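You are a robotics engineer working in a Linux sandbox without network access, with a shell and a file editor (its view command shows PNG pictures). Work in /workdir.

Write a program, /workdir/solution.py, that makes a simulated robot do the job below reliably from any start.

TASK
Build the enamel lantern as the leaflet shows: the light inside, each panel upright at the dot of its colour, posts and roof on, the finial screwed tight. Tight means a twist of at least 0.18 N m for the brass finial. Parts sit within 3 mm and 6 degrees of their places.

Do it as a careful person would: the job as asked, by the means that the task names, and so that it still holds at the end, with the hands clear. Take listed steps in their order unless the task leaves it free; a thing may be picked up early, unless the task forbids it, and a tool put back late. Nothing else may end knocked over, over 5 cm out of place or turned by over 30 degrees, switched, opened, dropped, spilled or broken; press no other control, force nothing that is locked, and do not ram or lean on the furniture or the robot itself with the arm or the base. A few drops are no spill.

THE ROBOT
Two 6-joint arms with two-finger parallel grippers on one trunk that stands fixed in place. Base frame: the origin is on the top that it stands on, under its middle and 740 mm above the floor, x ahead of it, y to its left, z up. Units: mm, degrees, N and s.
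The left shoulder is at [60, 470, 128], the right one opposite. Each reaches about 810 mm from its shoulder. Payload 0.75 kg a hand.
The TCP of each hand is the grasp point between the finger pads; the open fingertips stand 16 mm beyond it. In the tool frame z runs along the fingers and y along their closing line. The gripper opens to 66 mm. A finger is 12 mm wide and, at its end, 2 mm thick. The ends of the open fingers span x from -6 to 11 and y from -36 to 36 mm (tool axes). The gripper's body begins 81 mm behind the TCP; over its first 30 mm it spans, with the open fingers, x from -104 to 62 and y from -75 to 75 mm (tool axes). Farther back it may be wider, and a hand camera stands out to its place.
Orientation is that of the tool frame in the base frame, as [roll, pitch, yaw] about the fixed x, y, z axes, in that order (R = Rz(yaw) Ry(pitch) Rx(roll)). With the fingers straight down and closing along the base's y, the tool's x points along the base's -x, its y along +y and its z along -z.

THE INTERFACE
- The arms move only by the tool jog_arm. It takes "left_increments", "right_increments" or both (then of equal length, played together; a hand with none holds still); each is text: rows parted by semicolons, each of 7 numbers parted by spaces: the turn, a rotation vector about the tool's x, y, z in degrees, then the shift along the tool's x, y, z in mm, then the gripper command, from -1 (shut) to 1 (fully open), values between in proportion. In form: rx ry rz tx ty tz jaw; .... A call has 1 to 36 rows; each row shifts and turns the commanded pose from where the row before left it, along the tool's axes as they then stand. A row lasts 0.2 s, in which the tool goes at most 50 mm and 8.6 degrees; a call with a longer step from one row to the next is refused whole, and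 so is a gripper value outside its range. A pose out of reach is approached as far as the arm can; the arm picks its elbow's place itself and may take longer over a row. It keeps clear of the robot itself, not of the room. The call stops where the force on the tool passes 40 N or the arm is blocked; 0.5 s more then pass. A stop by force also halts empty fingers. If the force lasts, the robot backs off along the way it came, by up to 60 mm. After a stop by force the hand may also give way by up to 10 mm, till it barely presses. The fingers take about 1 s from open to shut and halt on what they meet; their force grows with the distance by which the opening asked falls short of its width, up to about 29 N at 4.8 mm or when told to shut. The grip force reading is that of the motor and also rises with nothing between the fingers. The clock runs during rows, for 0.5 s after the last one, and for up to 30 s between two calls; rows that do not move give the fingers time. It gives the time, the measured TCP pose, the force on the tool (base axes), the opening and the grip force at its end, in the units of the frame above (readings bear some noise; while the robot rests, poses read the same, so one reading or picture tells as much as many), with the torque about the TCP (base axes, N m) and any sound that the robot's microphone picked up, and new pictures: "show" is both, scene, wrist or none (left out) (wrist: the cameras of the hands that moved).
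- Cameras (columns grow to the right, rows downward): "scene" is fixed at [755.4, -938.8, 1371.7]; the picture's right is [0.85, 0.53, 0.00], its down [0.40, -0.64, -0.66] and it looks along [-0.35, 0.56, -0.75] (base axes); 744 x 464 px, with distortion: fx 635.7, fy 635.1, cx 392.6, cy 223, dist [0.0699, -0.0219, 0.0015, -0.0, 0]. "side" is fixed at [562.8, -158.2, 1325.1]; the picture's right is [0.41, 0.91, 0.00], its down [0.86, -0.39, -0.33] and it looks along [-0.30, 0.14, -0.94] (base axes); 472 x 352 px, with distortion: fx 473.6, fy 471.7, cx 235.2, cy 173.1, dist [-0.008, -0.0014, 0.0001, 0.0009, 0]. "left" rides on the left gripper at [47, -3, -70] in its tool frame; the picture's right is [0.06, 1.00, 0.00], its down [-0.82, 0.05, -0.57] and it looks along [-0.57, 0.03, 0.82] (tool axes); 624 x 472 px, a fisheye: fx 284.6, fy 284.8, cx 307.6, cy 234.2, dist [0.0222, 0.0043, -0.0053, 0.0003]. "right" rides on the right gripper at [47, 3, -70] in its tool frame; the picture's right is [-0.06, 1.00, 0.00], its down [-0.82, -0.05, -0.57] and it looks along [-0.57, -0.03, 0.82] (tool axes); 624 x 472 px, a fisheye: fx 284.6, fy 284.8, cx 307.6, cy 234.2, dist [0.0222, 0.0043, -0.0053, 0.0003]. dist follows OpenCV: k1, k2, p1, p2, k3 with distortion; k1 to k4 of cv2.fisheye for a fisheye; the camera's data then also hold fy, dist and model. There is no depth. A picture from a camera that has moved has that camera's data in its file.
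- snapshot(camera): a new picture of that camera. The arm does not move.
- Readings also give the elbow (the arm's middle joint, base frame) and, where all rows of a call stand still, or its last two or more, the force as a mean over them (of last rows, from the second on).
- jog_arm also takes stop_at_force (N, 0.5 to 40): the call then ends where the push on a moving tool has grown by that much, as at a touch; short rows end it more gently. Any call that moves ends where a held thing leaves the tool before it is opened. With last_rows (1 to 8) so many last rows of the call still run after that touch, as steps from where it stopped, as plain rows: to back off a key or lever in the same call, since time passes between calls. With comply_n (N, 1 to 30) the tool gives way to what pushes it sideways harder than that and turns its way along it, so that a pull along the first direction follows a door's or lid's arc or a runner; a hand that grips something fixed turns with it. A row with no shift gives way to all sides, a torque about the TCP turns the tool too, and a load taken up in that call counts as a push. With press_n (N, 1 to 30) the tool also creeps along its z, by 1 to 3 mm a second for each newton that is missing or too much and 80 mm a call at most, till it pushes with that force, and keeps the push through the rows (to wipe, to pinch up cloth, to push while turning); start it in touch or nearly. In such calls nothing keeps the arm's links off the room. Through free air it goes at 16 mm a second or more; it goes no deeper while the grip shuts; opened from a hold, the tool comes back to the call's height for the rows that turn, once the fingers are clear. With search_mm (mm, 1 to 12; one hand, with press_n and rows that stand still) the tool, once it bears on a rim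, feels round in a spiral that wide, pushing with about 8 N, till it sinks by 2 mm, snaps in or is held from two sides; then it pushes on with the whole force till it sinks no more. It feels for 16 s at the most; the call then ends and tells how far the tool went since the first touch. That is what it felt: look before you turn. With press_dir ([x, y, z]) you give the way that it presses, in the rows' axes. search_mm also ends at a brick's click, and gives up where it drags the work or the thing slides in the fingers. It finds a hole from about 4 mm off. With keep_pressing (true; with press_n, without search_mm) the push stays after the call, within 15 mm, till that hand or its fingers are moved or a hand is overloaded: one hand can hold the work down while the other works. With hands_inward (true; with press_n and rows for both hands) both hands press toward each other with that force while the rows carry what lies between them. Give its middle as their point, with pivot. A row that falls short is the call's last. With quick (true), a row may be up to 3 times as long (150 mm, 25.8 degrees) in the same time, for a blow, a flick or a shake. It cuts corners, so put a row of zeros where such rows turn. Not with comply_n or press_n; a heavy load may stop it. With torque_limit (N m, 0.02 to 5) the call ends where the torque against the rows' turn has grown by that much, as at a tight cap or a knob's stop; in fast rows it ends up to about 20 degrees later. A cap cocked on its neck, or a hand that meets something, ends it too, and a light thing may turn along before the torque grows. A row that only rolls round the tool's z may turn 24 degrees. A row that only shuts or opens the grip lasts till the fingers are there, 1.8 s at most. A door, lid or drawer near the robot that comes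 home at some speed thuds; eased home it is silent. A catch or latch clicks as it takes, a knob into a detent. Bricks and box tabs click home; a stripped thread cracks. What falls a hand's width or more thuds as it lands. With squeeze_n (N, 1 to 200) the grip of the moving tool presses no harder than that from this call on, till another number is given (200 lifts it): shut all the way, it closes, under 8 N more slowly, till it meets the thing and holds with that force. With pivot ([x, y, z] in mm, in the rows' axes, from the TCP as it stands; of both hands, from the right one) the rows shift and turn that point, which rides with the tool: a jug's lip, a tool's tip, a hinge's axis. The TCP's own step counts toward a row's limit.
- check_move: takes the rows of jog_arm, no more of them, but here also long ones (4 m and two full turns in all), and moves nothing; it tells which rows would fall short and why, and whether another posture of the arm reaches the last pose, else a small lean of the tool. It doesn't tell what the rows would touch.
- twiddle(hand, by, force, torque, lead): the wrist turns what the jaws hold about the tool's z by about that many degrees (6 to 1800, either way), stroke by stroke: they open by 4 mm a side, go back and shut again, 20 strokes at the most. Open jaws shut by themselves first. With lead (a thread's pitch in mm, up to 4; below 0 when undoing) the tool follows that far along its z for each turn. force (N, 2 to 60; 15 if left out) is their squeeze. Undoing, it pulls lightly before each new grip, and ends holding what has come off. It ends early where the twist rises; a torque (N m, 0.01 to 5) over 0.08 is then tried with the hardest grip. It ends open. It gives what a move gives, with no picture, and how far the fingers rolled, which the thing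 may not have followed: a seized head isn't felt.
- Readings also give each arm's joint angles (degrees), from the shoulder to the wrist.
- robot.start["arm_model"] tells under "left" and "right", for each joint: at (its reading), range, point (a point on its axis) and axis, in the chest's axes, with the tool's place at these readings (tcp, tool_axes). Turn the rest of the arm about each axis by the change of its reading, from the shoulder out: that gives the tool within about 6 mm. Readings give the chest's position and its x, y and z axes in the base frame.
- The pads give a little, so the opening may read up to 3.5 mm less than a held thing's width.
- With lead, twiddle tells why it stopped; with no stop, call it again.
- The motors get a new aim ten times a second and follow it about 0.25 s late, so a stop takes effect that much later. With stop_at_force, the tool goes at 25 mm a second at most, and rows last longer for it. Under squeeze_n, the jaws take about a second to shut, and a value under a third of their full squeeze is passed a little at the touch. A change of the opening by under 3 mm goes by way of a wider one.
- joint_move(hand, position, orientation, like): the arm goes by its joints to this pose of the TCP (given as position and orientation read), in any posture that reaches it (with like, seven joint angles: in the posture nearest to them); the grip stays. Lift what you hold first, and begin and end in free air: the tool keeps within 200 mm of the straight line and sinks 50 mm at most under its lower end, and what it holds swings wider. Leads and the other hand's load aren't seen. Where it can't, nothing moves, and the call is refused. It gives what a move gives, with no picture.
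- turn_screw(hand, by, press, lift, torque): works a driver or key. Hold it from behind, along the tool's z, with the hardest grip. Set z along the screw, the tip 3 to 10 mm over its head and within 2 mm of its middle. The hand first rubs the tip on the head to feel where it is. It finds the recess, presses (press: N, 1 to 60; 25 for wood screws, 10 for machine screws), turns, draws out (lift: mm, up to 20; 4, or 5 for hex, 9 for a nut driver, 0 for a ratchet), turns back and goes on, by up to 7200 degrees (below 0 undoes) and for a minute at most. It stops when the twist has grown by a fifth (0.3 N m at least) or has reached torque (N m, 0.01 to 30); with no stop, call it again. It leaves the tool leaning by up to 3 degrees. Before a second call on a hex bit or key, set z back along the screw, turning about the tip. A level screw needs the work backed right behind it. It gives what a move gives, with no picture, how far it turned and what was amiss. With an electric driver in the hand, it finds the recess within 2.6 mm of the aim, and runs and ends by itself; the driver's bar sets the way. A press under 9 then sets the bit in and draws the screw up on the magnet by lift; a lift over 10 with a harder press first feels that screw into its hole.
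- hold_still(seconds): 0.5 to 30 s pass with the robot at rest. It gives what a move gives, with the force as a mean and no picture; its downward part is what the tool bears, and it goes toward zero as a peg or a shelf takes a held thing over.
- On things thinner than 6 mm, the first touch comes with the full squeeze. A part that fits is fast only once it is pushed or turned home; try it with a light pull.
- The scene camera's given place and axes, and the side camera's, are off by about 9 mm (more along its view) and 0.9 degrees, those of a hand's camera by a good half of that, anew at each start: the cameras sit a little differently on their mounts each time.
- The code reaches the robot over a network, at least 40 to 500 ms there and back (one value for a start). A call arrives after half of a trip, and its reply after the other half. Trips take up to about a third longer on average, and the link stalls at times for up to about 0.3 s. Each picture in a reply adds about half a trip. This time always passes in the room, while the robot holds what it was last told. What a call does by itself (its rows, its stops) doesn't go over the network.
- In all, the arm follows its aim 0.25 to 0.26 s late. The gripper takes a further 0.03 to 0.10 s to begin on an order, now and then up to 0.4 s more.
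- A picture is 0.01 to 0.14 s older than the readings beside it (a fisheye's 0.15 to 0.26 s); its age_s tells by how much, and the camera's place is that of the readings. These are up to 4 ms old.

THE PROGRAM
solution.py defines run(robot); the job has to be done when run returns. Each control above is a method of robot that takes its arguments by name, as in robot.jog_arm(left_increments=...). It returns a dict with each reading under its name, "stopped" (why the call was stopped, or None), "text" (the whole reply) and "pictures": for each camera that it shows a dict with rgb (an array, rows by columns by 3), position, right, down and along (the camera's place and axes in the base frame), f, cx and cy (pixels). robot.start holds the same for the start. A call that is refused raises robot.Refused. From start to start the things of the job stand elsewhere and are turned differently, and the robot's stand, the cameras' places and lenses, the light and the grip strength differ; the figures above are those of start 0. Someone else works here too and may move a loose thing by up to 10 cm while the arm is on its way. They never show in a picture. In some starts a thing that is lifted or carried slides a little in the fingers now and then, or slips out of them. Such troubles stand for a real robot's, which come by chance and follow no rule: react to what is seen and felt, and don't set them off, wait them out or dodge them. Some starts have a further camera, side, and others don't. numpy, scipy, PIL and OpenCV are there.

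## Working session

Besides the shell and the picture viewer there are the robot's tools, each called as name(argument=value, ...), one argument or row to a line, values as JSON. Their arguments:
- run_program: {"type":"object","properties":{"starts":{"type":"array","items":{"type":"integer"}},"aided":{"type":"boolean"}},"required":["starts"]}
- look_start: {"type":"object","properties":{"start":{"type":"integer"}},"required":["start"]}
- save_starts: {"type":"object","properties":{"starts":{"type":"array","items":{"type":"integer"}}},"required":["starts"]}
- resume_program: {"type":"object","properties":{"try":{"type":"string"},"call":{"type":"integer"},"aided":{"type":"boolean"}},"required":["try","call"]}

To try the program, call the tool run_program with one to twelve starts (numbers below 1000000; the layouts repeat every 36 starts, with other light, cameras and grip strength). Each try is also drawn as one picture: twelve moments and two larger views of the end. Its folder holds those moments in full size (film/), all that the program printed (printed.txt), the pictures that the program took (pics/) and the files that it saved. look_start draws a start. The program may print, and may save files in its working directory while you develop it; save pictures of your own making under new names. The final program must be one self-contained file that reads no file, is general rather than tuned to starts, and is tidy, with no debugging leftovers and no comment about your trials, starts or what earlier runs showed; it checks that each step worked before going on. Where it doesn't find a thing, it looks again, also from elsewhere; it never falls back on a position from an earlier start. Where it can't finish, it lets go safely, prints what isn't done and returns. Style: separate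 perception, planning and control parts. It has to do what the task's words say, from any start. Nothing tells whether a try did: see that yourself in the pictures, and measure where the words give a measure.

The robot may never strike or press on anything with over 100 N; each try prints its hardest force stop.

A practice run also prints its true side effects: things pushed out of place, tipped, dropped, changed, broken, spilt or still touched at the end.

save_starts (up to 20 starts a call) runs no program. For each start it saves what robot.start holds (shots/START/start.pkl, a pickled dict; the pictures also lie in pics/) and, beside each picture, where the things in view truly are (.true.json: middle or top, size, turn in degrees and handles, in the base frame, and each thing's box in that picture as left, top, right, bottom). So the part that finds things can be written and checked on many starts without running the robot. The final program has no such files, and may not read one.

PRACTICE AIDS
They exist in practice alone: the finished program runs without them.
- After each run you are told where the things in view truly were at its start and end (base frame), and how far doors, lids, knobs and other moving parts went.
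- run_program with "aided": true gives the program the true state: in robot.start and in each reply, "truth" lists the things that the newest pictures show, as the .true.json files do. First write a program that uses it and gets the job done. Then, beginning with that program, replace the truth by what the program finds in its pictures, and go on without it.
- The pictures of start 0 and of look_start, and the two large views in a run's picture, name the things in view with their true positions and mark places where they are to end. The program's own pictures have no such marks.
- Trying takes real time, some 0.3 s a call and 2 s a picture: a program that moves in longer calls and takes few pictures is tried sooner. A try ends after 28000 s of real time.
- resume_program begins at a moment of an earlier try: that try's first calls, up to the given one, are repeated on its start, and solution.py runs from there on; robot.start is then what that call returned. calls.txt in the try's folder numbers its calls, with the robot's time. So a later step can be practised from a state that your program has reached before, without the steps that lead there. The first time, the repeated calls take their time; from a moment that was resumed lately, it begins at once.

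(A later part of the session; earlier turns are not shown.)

```bash
cd /workdir; cat src/10_geometry.py src/20_robot.py src/30_kit.py src/35_parts.py
```

```text
"""Builds the enamel lantern with two arms, guided by their hand cameras.

The file has five parts: geometry, models (of the robot and of the kit), perception, planning and
control; the job at the end ties them together.  Units are mm, degrees, N and s.  A pose is a 4 x 4
matrix, and a twist is six numbers: a rotation vector, then a shift.
"""
import itertools
from collections import namedtuple
from dataclasses import dataclass

import cv2
import numpy as np
from numpy.linalg import inv, norm
from scipy.optimize import least_squares, linear_sum_assignment
from scipy.spatial.transform import Rotation


class Trouble(Exception):
    """A step did not work out; the text says what was seen or felt."""


class Stop(Trouble):
    """The robot ended a move early."""


# ----------------------------------------------------------------------------------------------
# Geometry
# ----------------------------------------------------------------------------------------------

X, Y, Z = np.eye(3)


def turn(vector):
    """The rotation matrix of a rotation vector."""
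    return cv2.Rodrigues(np.radians(np.asarray(vector, float)))[0]


def frame(rotation=np.eye(3), position=(0, 0, 0)):
    pose = np.eye(4)
    pose[:3, :3], pose[:3, 3] = rotation, position
    return pose


def motion(six):
    return frame(turn(six[:3]), six[3:])


def motions(sixes):
    poses = np.tile(np.eye(4), (len(sixes), 1, 1))
    poses[:, :3, :3], poses[:, :3, 3] = Rotation.from_rotvec(sixes[:, :3], degrees=True).as_matrix(), sixes[:, 3:]
    return poses


def twist(pose):
    return np.r_[Rotation.from_matrix(pose[:3, :3]).as_rotvec(degrees=True), pose[:3, 3]]


def spun(angle, axis=Z):
    return frame(turn(angle * axis))


def shifted(pose, offset):
    return frame(pose[:3, :3], pose[:3, 3] + offset)


def carry(pose, points):
    return np.asarray(points) @ pose[:3, :3].T + pose[:3, 3]


def carry_each(poses, points):
    return points @ poses[:, :3, :3].transpose(0, 2, 1) + poses[:, None, :3, 3]


def ramp(values, zero, one):
    return np.clip((values - zero) / (one - zero), 0, 1)


def unit(vectors):
    return vectors / (norm(vectors, axis=-1, keepdims=True) + 1e-12)


def heading(angle):
    """Level unit vectors at these angles from the x axis."""
    angle = np.radians(angle)
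    return np.stack([np.cos(angle), np.sin(angle), np.zeros_like(angle)], -1)


def bearing(vector):
    return np.degrees(np.arctan2(vector[1], vector[0]))


def angle_between(a, b):
    return np.degrees(np.arctan2(norm(np.cross(a, b)), np.dot(a, b)))


def wrapped(angle, period=360):
    return (angle + period / 2) % period - period / 2


def levelled(pose):
    """The pose with its z axis set upright by the least turn."""
    axis = pose[:3, 2]
    return frame(turn(unit(np.cross(axis, Z)) * angle_between(axis, Z)) @ pose[:3, :3], pose[:3, 3])


class Solid(namedtuple("Solid", "pose half rounding")):
    """A box about its pose whose upright edges are rounded, so that it can also be a cylinder."""

    @classmethod
    def box(cls, low, high):
        low, high = np.array(low, float), np.array(high, float)
        return cls(frame(position=(low + high) / 2), (high - low) / 2, 0)

    @classmethod
    def cylinder(cls, radius, bottom, top, at=(0, 0)):
        half = np.array([radius, radius, (top - bottom) / 2])
        return cls(frame(position=(at[0], at[1], (top + bottom) / 2)), half, radius)

    def moved(self, pose):
        return Solid(pose @ self.pose, self.half, self.rounding)

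    def local(self, points):
        return (points - self.pose[:3, 3]) @ self.pose[:3, :3]

    def distance(self, points):
        """How far the points lie outside; negative inside."""
        over = abs(self.local(points)) - self.half
        x, y, z = over[..., 0] + self.rounding, over[..., 1] + self.rounding, over[..., 2]
        side = (np.hypot(np.maximum(x, 0), np.maximum(y, 0)) + np.minimum(np.maximum(x, y), 0)
                - self.rounding)
        return np.hypot(np.maximum(side, 0), np.maximum(z, 0)) + np.minimum(np.maximum(side, z), 0)

    def hides(self, eye, points, margin=1.0):
        """Which points lie behind the solid, seen from the eye."""
        start = self.local(eye)
        rays = self.local(points) - start + 1e-9
        half = self.half + margin
        low, high = (-half - start) / rays, (half - start) / rays
        enter = np.maximum(np.minimum(low, high).max(1), 0)
        leave = np.minimum(np.maximum(low, high).min(1), 1 - 3 / norm(rays, axis=1))
        hidden = enter < leave
        if self.rounding:
            nearest = np.clip(-(rays[:, :2] @ start[:2]) / (rays[:, :2] ** 2).sum(1), enter, leave)
            hidden &= norm(start[:2] + nearest[:, None] * rays[:, :2], axis=1) < half[0]
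        return hidden

    def outline(self):
        """Points whose convex hull is the solid."""
        if self.rounding:
            ring = self.rounding * heading(np.arange(0, 360, 30))
            points = np.vstack([ring + self.half[2] * Z, ring - self.half[2] * Z])
        else:
            points = np.array(list(itertools.product((-1, 1), repeat=3))) * self.half
        return carry(self.pose, points)


# ----------------------------------------------------------------------------------------------
# Model of the robot
# ----------------------------------------------------------------------------------------------

UPPER_ARM = np.array([60.0, 0.0, 300.0])
FOREARM = 300.0
WRIST_TO_TCP = 199.5
FULL_OPENING = 66.0
PAD = np.array([4.5, 0.0, 12.0])  # where the fingers bear on a thing, in the tool frame

# The part of the joints' ranges that is used: off their stops, the stretched arm and the straight wrist.
JOINT_LOW = np.array([-120, -80, 30, -115, 20, -168])
JOINT_HIGH = np.array([120, 66, 165, 115, 121, 168])

# One finger's corners in the tool frame; y counts outward from its pad.
FINGER = {"heel": (-23.28, 6.12, -45.05), "far tip": (-0.99, -0.13, 15.87),
          "near tip": (10.1, -0.05, 15.98), "nail": (9.35, 3.6, 12.47), "back": (18.05, 22.96, -31.24),
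          "window 1": (9.99, 6.93, -43.3), "window 2": (6.21, 5.23, -24.27),
          "window 3": (-2.96, 7.63, -55.55), "window 4": (8.02, 7.43, -55.57)}


def tool_rotation(yaw, lean=0.0, roll=0.0):
    """Fingers down, the camera looking toward the yaw; leaning tips the fingers back toward it."""
    return turn(yaw * Z) @ np.diag([-1.0, 1.0, -1.0]) @ turn(lean * Y) @ turn(roll * X)


class Arm:
    """An arm's kinematics, with the errors of its readings and of its camera's mount."""

    def __init__(self, side, start):
        self.side = side
        self.sign = 1 if side == "right" else -1
        self.shoulder = np.array([60.0, -470.0 * self.sign, 128.0])
        self.offsets = np.zeros(6)
        self.shift = np.zeros(3)
        picture = start["pictures"][side]
        axes = Rotation.from_matrix(np.c_[picture["right"], picture["down"], picture["along"]])
        self.mount = inv(self.read_pose(start)) @ frame(axes.as_matrix(), picture["position"])

    def read_pose(self, reply):
        rotation = Rotation.from_euler("xyz", reply[self.side + "_orientation"], degrees=True)
        return frame(rotation.as_matrix(), reply[self.side + "_position"])

    def links(self, joints):
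        """The upper arm's corner, the elbow, the wrist and the tool's pose, by the drawing."""
        upper = turn(self.sign * joints[0] * Z) @ turn(joints[1] * Y)
        lower = upper @ turn(joints[2] * Y)
        tool = (lower @ turn(self.sign * joints[3] * Z) @ turn(joints[4] * Y)
                @ turn(self.sign * joints[5] * Z))
        elbow = self.shoulder + upper @ UPPER_ARM
        wrist = elbow + FOREARM * lower[:, 2]
        return self.shoulder + UPPER_ARM[2] * upper[:, 2], elbow, wrist, frame(tool, wrist + WRIST_TO_TCP * tool[:, 2])

    def drawn_pose(self, joints):
        return self.links(joints)[-1]

    def drawn_joints(self, pose):
        """The inverse of drawn_pose; beyond reach the arm comes out stretched."""
        wrist = pose[:3, 3] - WRIST_TO_TCP * pose[:3, 2] - self.shoulder
        upper = norm(UPPER_ARM)
        kink = np.arctan2(UPPER_ARM[0], UPPER_ARM[2])
        bend = np.arccos(np.clip((wrist @ wrist - upper ** 2 - FOREARM ** 2) / (2 * upper * FOREARM), -1, 1))
        rise = (np.arctan2(norm(wrist[:2]), wrist[2]) - kink
                - np.arctan2(FOREARM * np.sin(bend), upper + FOREARM * np.cos(bend)))
        swing, rise, bend = bearing(wrist), np.degrees(rise), np.degrees(bend + kink)
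        rest = (turn(swing * Z) @ turn((rise + bend) * Y)).T @ pose[:3, :3]
        return np.array([self.sign * swing, rise, bend, self.sign * bearing(rest[:, 2]),
                         np.degrees(np.arccos(np.clip(rest[2, 2], -1, 1))),
                         self.sign * bearing((-rest[2, 0], rest[2, 1]))])

    def pose(self, joints):
        """Where the tool truly is at these readings."""
        return shifted(self.drawn_pose(joints + self.offsets), self.shift)

    def joints(self, pose, spare=0.0):
        """The readings at which the tool truly has this pose; None where that is out of range."""
        joints = self.drawn_joints(shifted(pose, -self.shift)) - self.offsets
        joints[5] = wrapped(joints[5])
        if np.all(joints >= JOINT_LOW + spare) and np.all(joints <= JOINT_HIGH - spare):
            return joints
        return None


def ball_row(a, b, count):
    """Balls (x, y, z, radius) evenly from a to b."""
    return np.linspace(a, b, count)


def finger_balls(opening):
    one = np.vstack([ball_row((0.2, 1.1, 14.8, 1.2), (-21, 10, -45, 4), 14),
                     ball_row((8.9, 1.1, 14.8, 1.2), (15, 10, -45, 4), 14),
                     ball_row((1, 2.5, 11, 1.5), (-14, 19, -32, 4), 8),
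                     ball_row((8.2, 2.5, 11, 1.5), (14.5, 19, -32, 4), 8),
                     ball_row((-14, 20, -48, 14), (14, 20, -48, 14), 3),
                     ball_row((-14, 20, -68, 14), (14, 20, -68, 14), 3)]) + [0, opening / 2, 0, 0]
    return np.vstack([one, one * [1, -1, 1, 1]])


BODY_BALLS = np.vstack([
    *(ball_row((x, -66, -87, 10), (x, 66, -87, 10), 11) for x in (-8, 8)),  # the fingers' rail
    ball_row((51, 0, -82, 11), (20, 0, -86, 6), 4),  # the camera
    *(ball_row((-32, y, -95, 10), (-32, y, -125, 10), 3) for y in (-14, 14)),  # the motor
    *(ball_row((-103, y, -103, 9), (-70, y, -121, 11), 4) for y in (-14, 0, 14)),  # the box on its bracket
    *(ball_row((-112, y, -115, 9), (-45, y, -128, 9), 5) for y in (-14, 14)),
    ball_row((-5, 0, -125, 34), (-5, 0, -WRIST_TO_TCP, 42), 4)]) + [0, 0, 0, 3]

TABLE = Solid.box((-440, -650, -100), (375, 650, 0))
FIXTURES = [Solid.cylinder(24, 0, 900), Solid.cylinder(52, 0, 95),  # the trunk and its foot
            *(Solid.cylinder(70, 0, 190, (60, y)) for y in (-470, 470)),  # the shoulders
            *(Solid.cylinder(112, 0, 22, (60, y)) for y in (-470, 470)),  # their feet
            Solid.box((-440, -230, 0), (-100, 230, 320)),  # the leaflet
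            Solid.box((-500, 640, 0), (900, 700, 900)), Solid.box((-500, -900, 0), (-300, 700, 900))]  # walls


# ----------------------------------------------------------------------------------------------
# Models of the kit
# ----------------------------------------------------------------------------------------------

class Edges(namedtuple("Edges", "points along outward tint")):
    """Samples of a thing's edges.  The mix of red, green and blue in tint falls off outward; the
    shorter the tint, the more any other change of colour counts too."""

    @classmethod
    def of(cls, points, along, outward, tint):
        return cls(*(np.broadcast_to(np.asarray(a, float), np.shape(points))
                     for a in (points, along, outward, tint)))

    @classmethod
    def line(cls, a, b, outward, tint, count):
        points = np.linspace(a, b, 2 * count + 1)[1::2]
        return cls.of(points, unit(np.subtract(b, a)), outward, tint)

    @classmethod
    def circle(cls, centre, radius, tint, count, outward=1):
        spokes = heading(np.arange(count) * 360 / count)
        return cls.of(np.add(centre, radius * spokes), np.cross(Z, spokes), outward * spokes, tint)

    @classmethod
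    def join(cls, pieces):
        return cls(*map(np.vstack, zip(*pieces)))

    def turned(self, rotation):
        return Edges(self.points @ rotation.T, self.along @ rotation.T, self.outward @ rotation.T, self.tint)

    def where(self, keep):
        return Edges(*(a[keep] for a in self))

    def drop(self, changes):
        """How much these changes of colour, one for each sample, look like the edge."""
        return (changes * self.tint).sum(-1) + np.maximum(1 - norm(self.tint, axis=1), 0) * norm(changes, axis=-1)


ANY = (0, 0, 0)
BRIGHT = (0.7, 0.7, 0)
DARK = (-0.58, -0.58, -0.58)
GOLDEN = (0.6, 0.35, -0.72)
GLOSSY = (0.2, 0.12, -0.24)
RED = (0.45, -0.45, 0)


class Fingers:
    """Both fingers as their own camera sees them."""

    def __init__(self, opening):
        self.corners = {name: np.add(at, opening / 2 * Y) for name, at in FINGER.items()}

    def edges(self, eye):
        one = Edges.join([Edges.line(self.corners[a], self.corners[b], outward, DARK, count)
                          for a, b, outward, count in (("heel", "far tip", -Y, 18),
                                                       ("far tip", "near tip", Z - Y, 5),
                                                       ("nail", "back", X + Y, 18),
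                                                       ("window 1", "window 2", -X, 6),
                                                       ("window 3", "window 4", Z, 6))])
        return Edges.join([one, one.turned(np.diag([1, -1, 1]))])

    def outlines(self):
        corners = [self.corners[name] for name in ("heel", "far tip", "near tip", "nail", "back")]
        inner = corners[1][1]
        corners += [(x, inner + y, z) for x, y, z in
                    ((27, 10, -42), (27, 34, -42), (22, 34, -70), (-20, 34, -75), (-26, 7, -75))]
        one = np.vstack([np.linspace(a, b, 8) for a, b in zip(corners, np.roll(corners, -1, 0))])
        return one, one * [1, -1, 1]


class Base:
    """The base, with its frame on the table and x toward a corner."""
    name = "base"
    PLATE, RAIL_TOP, PIN_TOP, ROD_TOP = 18.0, 29.0, 53.0, 187.0
    SLOT, DOT, PIN = 57.15, 71.74, 66.0
    SIDES = np.arange(30, 390, 60)
    CORNERS = np.arange(0, 360, 60)
    plate = Solid.cylinder(92, 0, 18)
    rod = Solid.cylinder(4, 0, ROD_TOP)

    def __init__(self, with_rod=True):
        self.with_rod, self.middle = with_rod, self.RAIL_TOP * Z
        side = [Edges.circle((self.DOT, 0, self.PLATE), 5.35, ANY, 12),
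                Edges.line((79.7, -40, self.PLATE), (79.7, 40, self.PLATE), X, ANY, 12)]
        side += [Edges.line((x, -20, self.RAIL_TOP), (x, 20, self.RAIL_TOP), way * X, BRIGHT, 10)
                 for x, way in ((50.77, -1), (53.56, 1), (60.74, -1), (63.56, 1))]
        corner = [Edges.circle((self.PIN, 0, self.RAIL_TOP), 8.04, BRIGHT, 20),
                  Edges.circle((self.PIN, 0, self.PIN_TOP), 2.15, BRIGHT, 8)]
< truncated lines 359-361 >
... heading(self.CORNERS)]
        self.solids = [self.plate, Solid.cylinder(72, 0, self.RAIL_TOP), self.rod, *self.pins]
        self.marks = [("gleam", 1, self.hexagon((52.2, 62.1), self.RAIL_TOP)),
                      ("gleam", -1, self.hexagon((42, 57.15, 70), self.RAIL_TOP)),
                      ("brass", 0.3, self.hexagon((52.2, 62.1), self.RAIL_TOP)),
                      ("grey", 0.3, self.hexagon((30, 42, 75), self.PLATE))]

    def slot(self, index):
        return spun(self.SIDES[index]) @ frame(position=(self.SLOT, 0, self.PLATE))

    def pin(self, index):
        return spun(self.CORNERS[index]) @ frame(position=(self.PIN, 0, self.RAIL_TOP))

    def dot(self, index):
        return carry(spun(self.SIDES[index]), rings((0, 2.5), (self.PLATE,), 4) + self.DOT * X)

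    def hexagon(self, apothems, height):
        return np.array([turn(a * Z) @ (x, y, height) for a in self.SIDES for x in apothems
                         for y in np.linspace(-0.5 * x, 0.5 * x, 5)])

    def edges(self, eye):
        low = self.all_edges.where(~self.rod.hides(eye, self.all_edges.points))
        return Edges.join([low, self.rod_edges(eye)]) if self.with_rod else low

    def rod_edges(self, eye):
        across = unit(np.cross(Z, eye))
        cap = Edges.circle(self.ROD_TOP * Z, 3.1, ANY, 36)
        return Edges.join([cap.where(cap.outward @ eye < 0),
                           *(Edges.line(3.65 * side + 110 * Z, 3.65 * side + 184 * Z, side, GOLDEN, 18)
                             for side in (across, -across))])


BASE = Base()
TRAY_TOP = 10.0


def rings(radii, heights, count=8):
    return np.array([r * spoke + z * Z for r in radii for z in heights
                     for spoke in heading(np.arange(count) * 360 / count + z)])


def grid(xs, ys, zs):
    return np.array(list(itertools.product(xs, ys, zs)), float)


def grip(height, lean, roll=0, yaw=0):
    """The tool's pose in a part's frame with the pads across its axis at this height."""
    rotation = tool_rotation(yaw, lean, roll)
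    return frame(rotation, height * Z - rotation @ PAD)


def grips(height, leans):
    return [grip(height, lean) for lean in leans]


class Part:
    """A loose part.  Its frame lies in the middle of its bottom, with z up as it is to stand.

    Each kind has a width between the fingers, grips to fit it by, balls that stand in for it when
    carried, stances in which it is laid out, and marks: (colour, weight, points) that tell it from
    its surroundings.  Its entry is the height above its seat at which it starts into the lantern."""
    turns = range(0, 360, 15)  # the turns about z that leave it the same
    run_up, aside = 30.0, 0.0  # how far above its entry and out from it the hand takes aim
    bite = 4.5  # how far past its entry it must be to count as started in
    release, short = -2.0, 4.5  # the height above its seat to which it is led, and how far short it may stop
    slop = (0.3, 0.3, 0.1, 4, 4, 1.5)  # the twist by which it may differ from a stance
    give = (0.5, 8, 0.5, 3, 0.3, 4)  # the twist by which it may shift between the pads
    leeway = (3.5, 3, 3)  # how far the hand may be off its grip
    spare_grips = ()  # further grips, good enough to stand it on the table
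    fallen = []  # further stances, which it may take after a mishap
    clear_outline = 0.3  # with less than this score for its outline, a load may have slid
    holder, picture = None, None

    def __init__(self, solid):
        self.solids, self.middle, self.height = [solid], solid.pose[:3, 3], 2 * solid.half[2]

    def standing(self, yaws=(0,)):
        return [shifted(spun(yaw), level * Z) for level in (0, TRAY_TOP) for yaw in yaws]

    def tipped(self, tilt, rise, step):
        """Stances with the axis tilted and the middle that high above the table or a tray."""
        return [shifted(spun(yaw) @ spun(tilt, Y), (level + rise) * Z) @ frame(position=-self.middle)
                for level in (0, TRAY_TOP) for yaw in range(0, 360, step)]


class Lathe(Part):
    """A round part.  profile runs up its outside as (radius, height); each of its bands is a
    circle on it as (radius, height, normal, outward, tint), the directions as (radial, axial)."""
    profile, tint, bands = (), ANY, ()

    def __init__(self):
        self.profile = np.array(self.profile, float)
        super().__init__(Solid.cylinder(self.profile[:, 0].max(), 0, self.profile[-1, 1]))
        self.runs = np.diff(self.profile, axis=0)
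        self.normals = unit(self.runs[:, ::-1] * [1, -1])

    def edges(self, eye):
        spokes = heading(bearing(eye) + np.arange(0, 360, 9))

        def facing(normal, radius, height):
            return normal[0] * (spokes @ eye - radius) + normal[1] * (eye[2] - height) > 0

        def circle(radius, height, outward, tint):
            return Edges.of(radius * spokes + height * Z, np.cross(Z, spokes),
                            outward[0] * spokes + outward[1] * Z, tint)

        pieces = []
        for k, (normal, corner) in enumerate(zip(self.normals, self.profile)):
            cosine = (normal @ corner - normal[1] * eye[2]) / (normal[0] * norm(eye[:2]) + 1e-9)
            if abs(cosine) < 1:
                for spoke in heading(bearing(eye) + np.degrees(np.arccos(cosine)) * np.array([-1, 1])):
                    a, b, outward = (r * spoke + z * Z for r, z in (corner, self.profile[k + 1], normal))
                    pieces.append(Edges.line(a, b, outward, self.tint, int(norm(b - a) / 3) + 1))
            before = self.normals[k - 1]
            if k and self.runs[k] @ before < 0:
                folds = facing(normal, *corner) != facing(before, *corner)
                pieces.append(circle(*corner, normal + before, self.tint).where(folds))
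        outline = Edges.join(pieces)
        rays = outline.points[:, None] + np.arange(-30, 31, 2)[:, None] * unit(outline.points - eye)[:, None]
        depth = np.interp(rays[..., 2], *self.profile.T[::-1], 0, 0) - norm(rays[..., :2], axis=2)
        return Edges.join([outline.where(depth.max(1) < 0.6), *(
            circle(radius, height, outward, tint).where(facing(normal, *(0.15 * norm(eye) * np.array(normal)
                                                                        + (radius, height))))
            for radius, height, normal, outward, tint in self.bands)])


class Light(Lathe):
    name, width, tint = "light", 39.0, BRIGHT
    entry = Base.ROD_TOP - Base.PLATE
    slop = (12, 12, 0.1, 4, 4, 4)
    profile = ((0, 0), (19.6, 0), (19.3, 32), (18, 34.3), (8.8, 37.6), (0, 37.61))
    bands = ((4.5, 37.6, (0, 1), (-1, 0), BRIGHT), (4.5, 0, (0, -1), (-1, 0), BRIGHT),
             (19.6, 8.2, (1, 0), (0, -1), (0.5, 0.3, -0.8)))

    def __init__(self):
        super().__init__()
        self.stances = self.standing() + self.tipped(26, 20, 60) + self.tipped(90, 19.6, 30)
        around = np.vstack([rings((27,), (0, 19, 36)), rings((14,), (-8, 45))])
        self.marks = [("cream", 0.7, rings((16,), (14, 22, 31))), ("cream", -0.6, around),
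                      ("pale", 0.7, rings((17,), (2, 18, 31))), ("pale", -0.6, around)]
        self.balls = np.array([[0, 0, 19, 24.0]])
        self.grips = grips(25, (50, 55, 45, 0, -45, 90, -90))


class Finial(Lathe):
    name, width, tint = "finial", 26.5, GLOSSY
    THREAD_START, PITCH = 182.4, 1.25
    entry, bite, run_up = Base.ROD_TOP - THREAD_START, 2.8, 20.0
    give, leeway = (0.2, 0.5, 0.2, 2, 0.3, 3), (1.8, 2.5, 1.7)
    slop = (12, 12, 0.1, 4, 4, 4)
    profile = ((0, 0), (11.2, 0), (11.2, 3), (13.25, 6.3), (13.25, 16), (11, 19.3), (6.2, 22.5), (8.4, 28.4),
               (5.2, 34.6), (1.4, 38.5), (0, 39))

    def __init__(self):
        super().__init__()
        self.stances = self.standing() + self.tipped(90, 13.25, 30)
        self.marks = [("brass", 1, np.vstack([rings((10,), (3, 10, 16)), rings((4,), (27, 32), 6)])),
                      ("brass", -0.8, np.vstack([rings((18,), (3, 16)), rings((13,), (25, 35)), rings((8,), (-6,))]))]
        self.balls = np.array([[0, 0, 11, 15.0], [0, 0, 30, 9]])
        self.grips = [frame(tool_rotation(0), (2.5, 0, 20))]
        self.spare_grips = grips(12, (0, 25, 42, -45, -52, -58))


class Post(Lathe):
    name, width, tint = "post", 16.0, RED
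    entry, aside, release = Base.PIN_TOP - Base.RAIL_TOP, 14.0, 12.0
    holder = Solid.cylinder(4, -10, 24)
    give = (0.25, 0.4, 0.2, 1, 0.2, 4)
    profile = ((0, 0), (7.9, 0), (7.9, 104), (6.9, 105), (0, 105))
    bands = ((7.9, 5, (1, 0), (0, -1), (0, 1, 0)), (7.9, 14, (1, 0), (0, 1), (0, 1, 0)))

    def __init__(self):
        super().__init__()
        self.stances, self.fallen = self.standing(), self.tipped(90, 7.9, 10)
        self.marks = [("red", 1, rings((5,), (20, 45, 70, 90, 102), 4)),
                      ("red", -0.7, rings((13,), (20, 60, 100, 112), 6))]
        self.balls = ball_row((0, 0, 8, 8), (0, 0, 97, 8), 10)
        self.grips = grips(97, (-25, -35, -15, -45, 0))


class Panel(Part):
    """A panel, with x through its faces.  Its picture is painted from ellipses on a ground colour,
    each as (across, up, half width, half height, colour); tint tells the ground from the frame."""
    width, turns = 46.0, (0, 180)
    entry, release = Base.RAIL_TOP - Base.PLATE, 1.0
    slop = (0.2, 1, 5, 4, 4, 1.5)
    holder = Solid.box((-10, -22, -10), (10, 22, 15))
    FACE = grid([3.15], np.r_[-21.6, np.linspace(-18, 18, 13), 21.6], np.linspace(3.5, 111.5, 28))

    def __init__(self, name="panel", tint=ANY, ground=None, ellipses=()):
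        super().__init__(Solid.box((-3, -23, 0), (3, 23, 114)))
        self.name, self.tint = name, tint
        self.stances, self.fallen = self.standing(range(0, 180, 10)), self.tipped(90, 3, 10)
        self.enamel = grid([0], np.linspace(-17, 17, 9), np.linspace(22, 104, 18))
        self.marks = [("enamel", 0.7, grid([0], (-18, -6, 6, 18), (25, 50, 75, 100))),
                      ("brass", 1, np.vstack([grid([0], range(-20, 21, 5), [113]),
                                              grid([0], (-22, 22), (30, 60, 85, 105))])),
                      ("enamel", -0.8, np.vstack([grid([0], (-29, 29), (30, 60, 90, 110)),
                                                  grid((-10, 10), (-15, 0, 15), (115, 125))]))]
        self.balls = np.c_[grid([0], (-20, -7, 7, 20), np.linspace(3, 111, 9)), np.full(36, 3.5)]
        self.grips = grips(102, (0, 8, -10)) + grips(105, (0, 8, -10, 15, 40, 45, -20, -30))
        if ground:
            _, across, up = self.FACE.T
            paint = np.tile(np.array(ground, float), (len(up), 1))
            for y, z, wide, high, colour in ellipses:
                paint += ramp(np.hypot((across - y) / wide, (up - z) / high), 1.12, 0.88)[:, None] * (colour - paint)
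            paint[(abs(across) > 20.2) | (abs(up - 58.1) > 51.1)] = 100, 78, 38
            self.picture = paint.reshape(15, 28, 3)

    def edges(self, eye):
        """At a grazing angle the brass frame mirrors its background, so only the enamel's edge counts."""
        half, axes = np.array([2.9, 23, 57]), np.eye(3)
        slant = abs(eye[0]) / norm(eye - self.middle)
        front = {(k, way): way * (eye - self.middle)[k] > half[k] for k in range(3) for way in (-1, 1)}
        pieces = []
        for (i, a), (j, b) in itertools.combinations(front, 2):
            rim, top = front[i, a] != front[j, b], (j, b) == (2, 1)
            if i != j and (rim and (top or slant > 0.22 or front[1, -1] or front[1, 1]) or top and front[i, a]):
                outward, along = a * axes[i] + b * axes[j], axes[3 - i - j] * half
                at = self.middle + outward * half
                pieces.append(Edges.line(at - along, at + along, outward, GLOSSY if rim else ANY,
                                         int(norm(along) / 4) + 7))
        if slant > 0.06:
            face, side, end = [3.15 * np.sign(eye[0]), 0, 58.1], 20.2 * Y, 51.1 * Z
            pieces += [Edges.line(face + out - along, face + out + along, out, self.tint, int(norm(along) / 3) + 6)
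                       for out, along in [(side, end), (-side, end), (-end, side), (end, side)][:3 + (slant > 0.22)]]
        return Edges.join(pieces)


class Roof(Part):
    """The roof, with x toward a corner."""
    name, width, turns = "roof", 34.0, range(0, 360, 60)
    SEAT = 127.7
    entry = 53.0
    slop = (1, 1, 4, 4, 4, 1.5)
    RIB = np.array([(90, 0, 12.8), (72, 0, 14.5), (54, 0, 18.8), (36, 0, 24.6), (22, 0, 31.7)])
    hub = Solid.cylinder(17, 20, 46)

    def __init__(self):
        super().__init__(Solid.cylinder(90, 0, 16))
        self.solids += [Solid.cylinder(55, 0, 24), self.hub]
        self.height = 46.0
        self.stances = self.standing(range(0, 60, 4))
        ribs = np.vstack([self.RIB @ turn(a * Z).T for a in self.turns])
        faces = np.vstack([self.RIB * [0.8, 1, 1] @ turn((a + 30) * Z).T for a in self.turns])
        self.marks = [("teal", 1, faces), ("brass", 0.6, ribs), ("brass", 0.3, rings((11,), (46,))),
                      ("teal", -0.5, 88 * heading(Base.SIDES) + 10 * Z)]
        self.balls = np.c_[np.vstack([rings((84,), (8,), 24), rings((50,), (12,), 8)]), np.full(32, 8.0)]
        self.grips = [grip(41, lean, yaw=yaw) for lean in (0, 15, -15, 30, -30) for yaw in (30, 0)]

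    def edges(self, eye):
        pieces = []
        for angle in self.turns:
            rib = self.RIB @ turn(angle * Z).T
            for a, b in zip(rib, rib[1:]):
                side = unit(np.cross(b - a, eye - a))
                if unit(eye - a) @ unit(np.cross(heading(angle + 90), b - a)) > 0.15:
                    pieces += [Edges.line(a + 1.3 * way, b + 1.3 * way, way, GOLDEN, 4) for way in (side, -side)]
            if eye[2] > 0.4 * norm(eye):
                pieces.append(Edges.line((81.2, -40, 10), (81.2, 40, 10), X, ANY, 12).turned(turn((angle + 30) * Z)))
        top = [Edges.circle(46 * Z, 17, ANY, 30), Edges.circle(46 * Z, 4.65, BRIGHT, 12, -1)]
        if not pieces:
            return Edges.join(top)
        low = Edges.join(pieces)
        return Edges.join([low.where(~self.hub.hides(eye, low.points)), *top])


LIGHT, FINIAL, POST, ROOF, ANY_PANEL = Light(), Finial(), Post(), Roof(), Panel()
PINK, IVORY, NAVY, OCHRE = (143, 86, 78), (160, 142, 112), (43, 36, 52), (150, 120, 70)
PANELS = {
    "yellow": Panel("yellow panel", ANY, (146, 116, 25), [
        (0, 91.5, 12, 12, PINK), (0, 62, 8.8, 8.8, IVORY), (0, 33, 12, 12, PINK),
        (0, 91.5, 4.5, 4.5, OCHRE), (0, 62, 3.8, 3.8, OCHRE), (0, 33, 4.5, 4.5, OCHRE)]),
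    "blue": Panel("blue panel", (-0.5, -0.35, 0.75), (20, 21, 66), [
        (0, 99.5, 6.4, 6.4, (112, 20, 12)), (-10.5, 55, 8, 7, IVORY), (11, 52, 8.5, 8.5, IVORY),
        (-0.5, 56, 3.5, 14, IVORY)]),
    "teal": Panel("teal panel", (-0.78, 0.15, 0.55), (26, 65, 64), [
        (-4, 93.5, 11.5, 9, NAVY), (8.5, 87, 6.5, 9, NAVY), (0.7, 63, 13, 8, (45, 60, 30)),
        (-4, 35, 11.5, 9, NAVY), (8.5, 28.5, 6.5, 9, NAVY)]),
}
```

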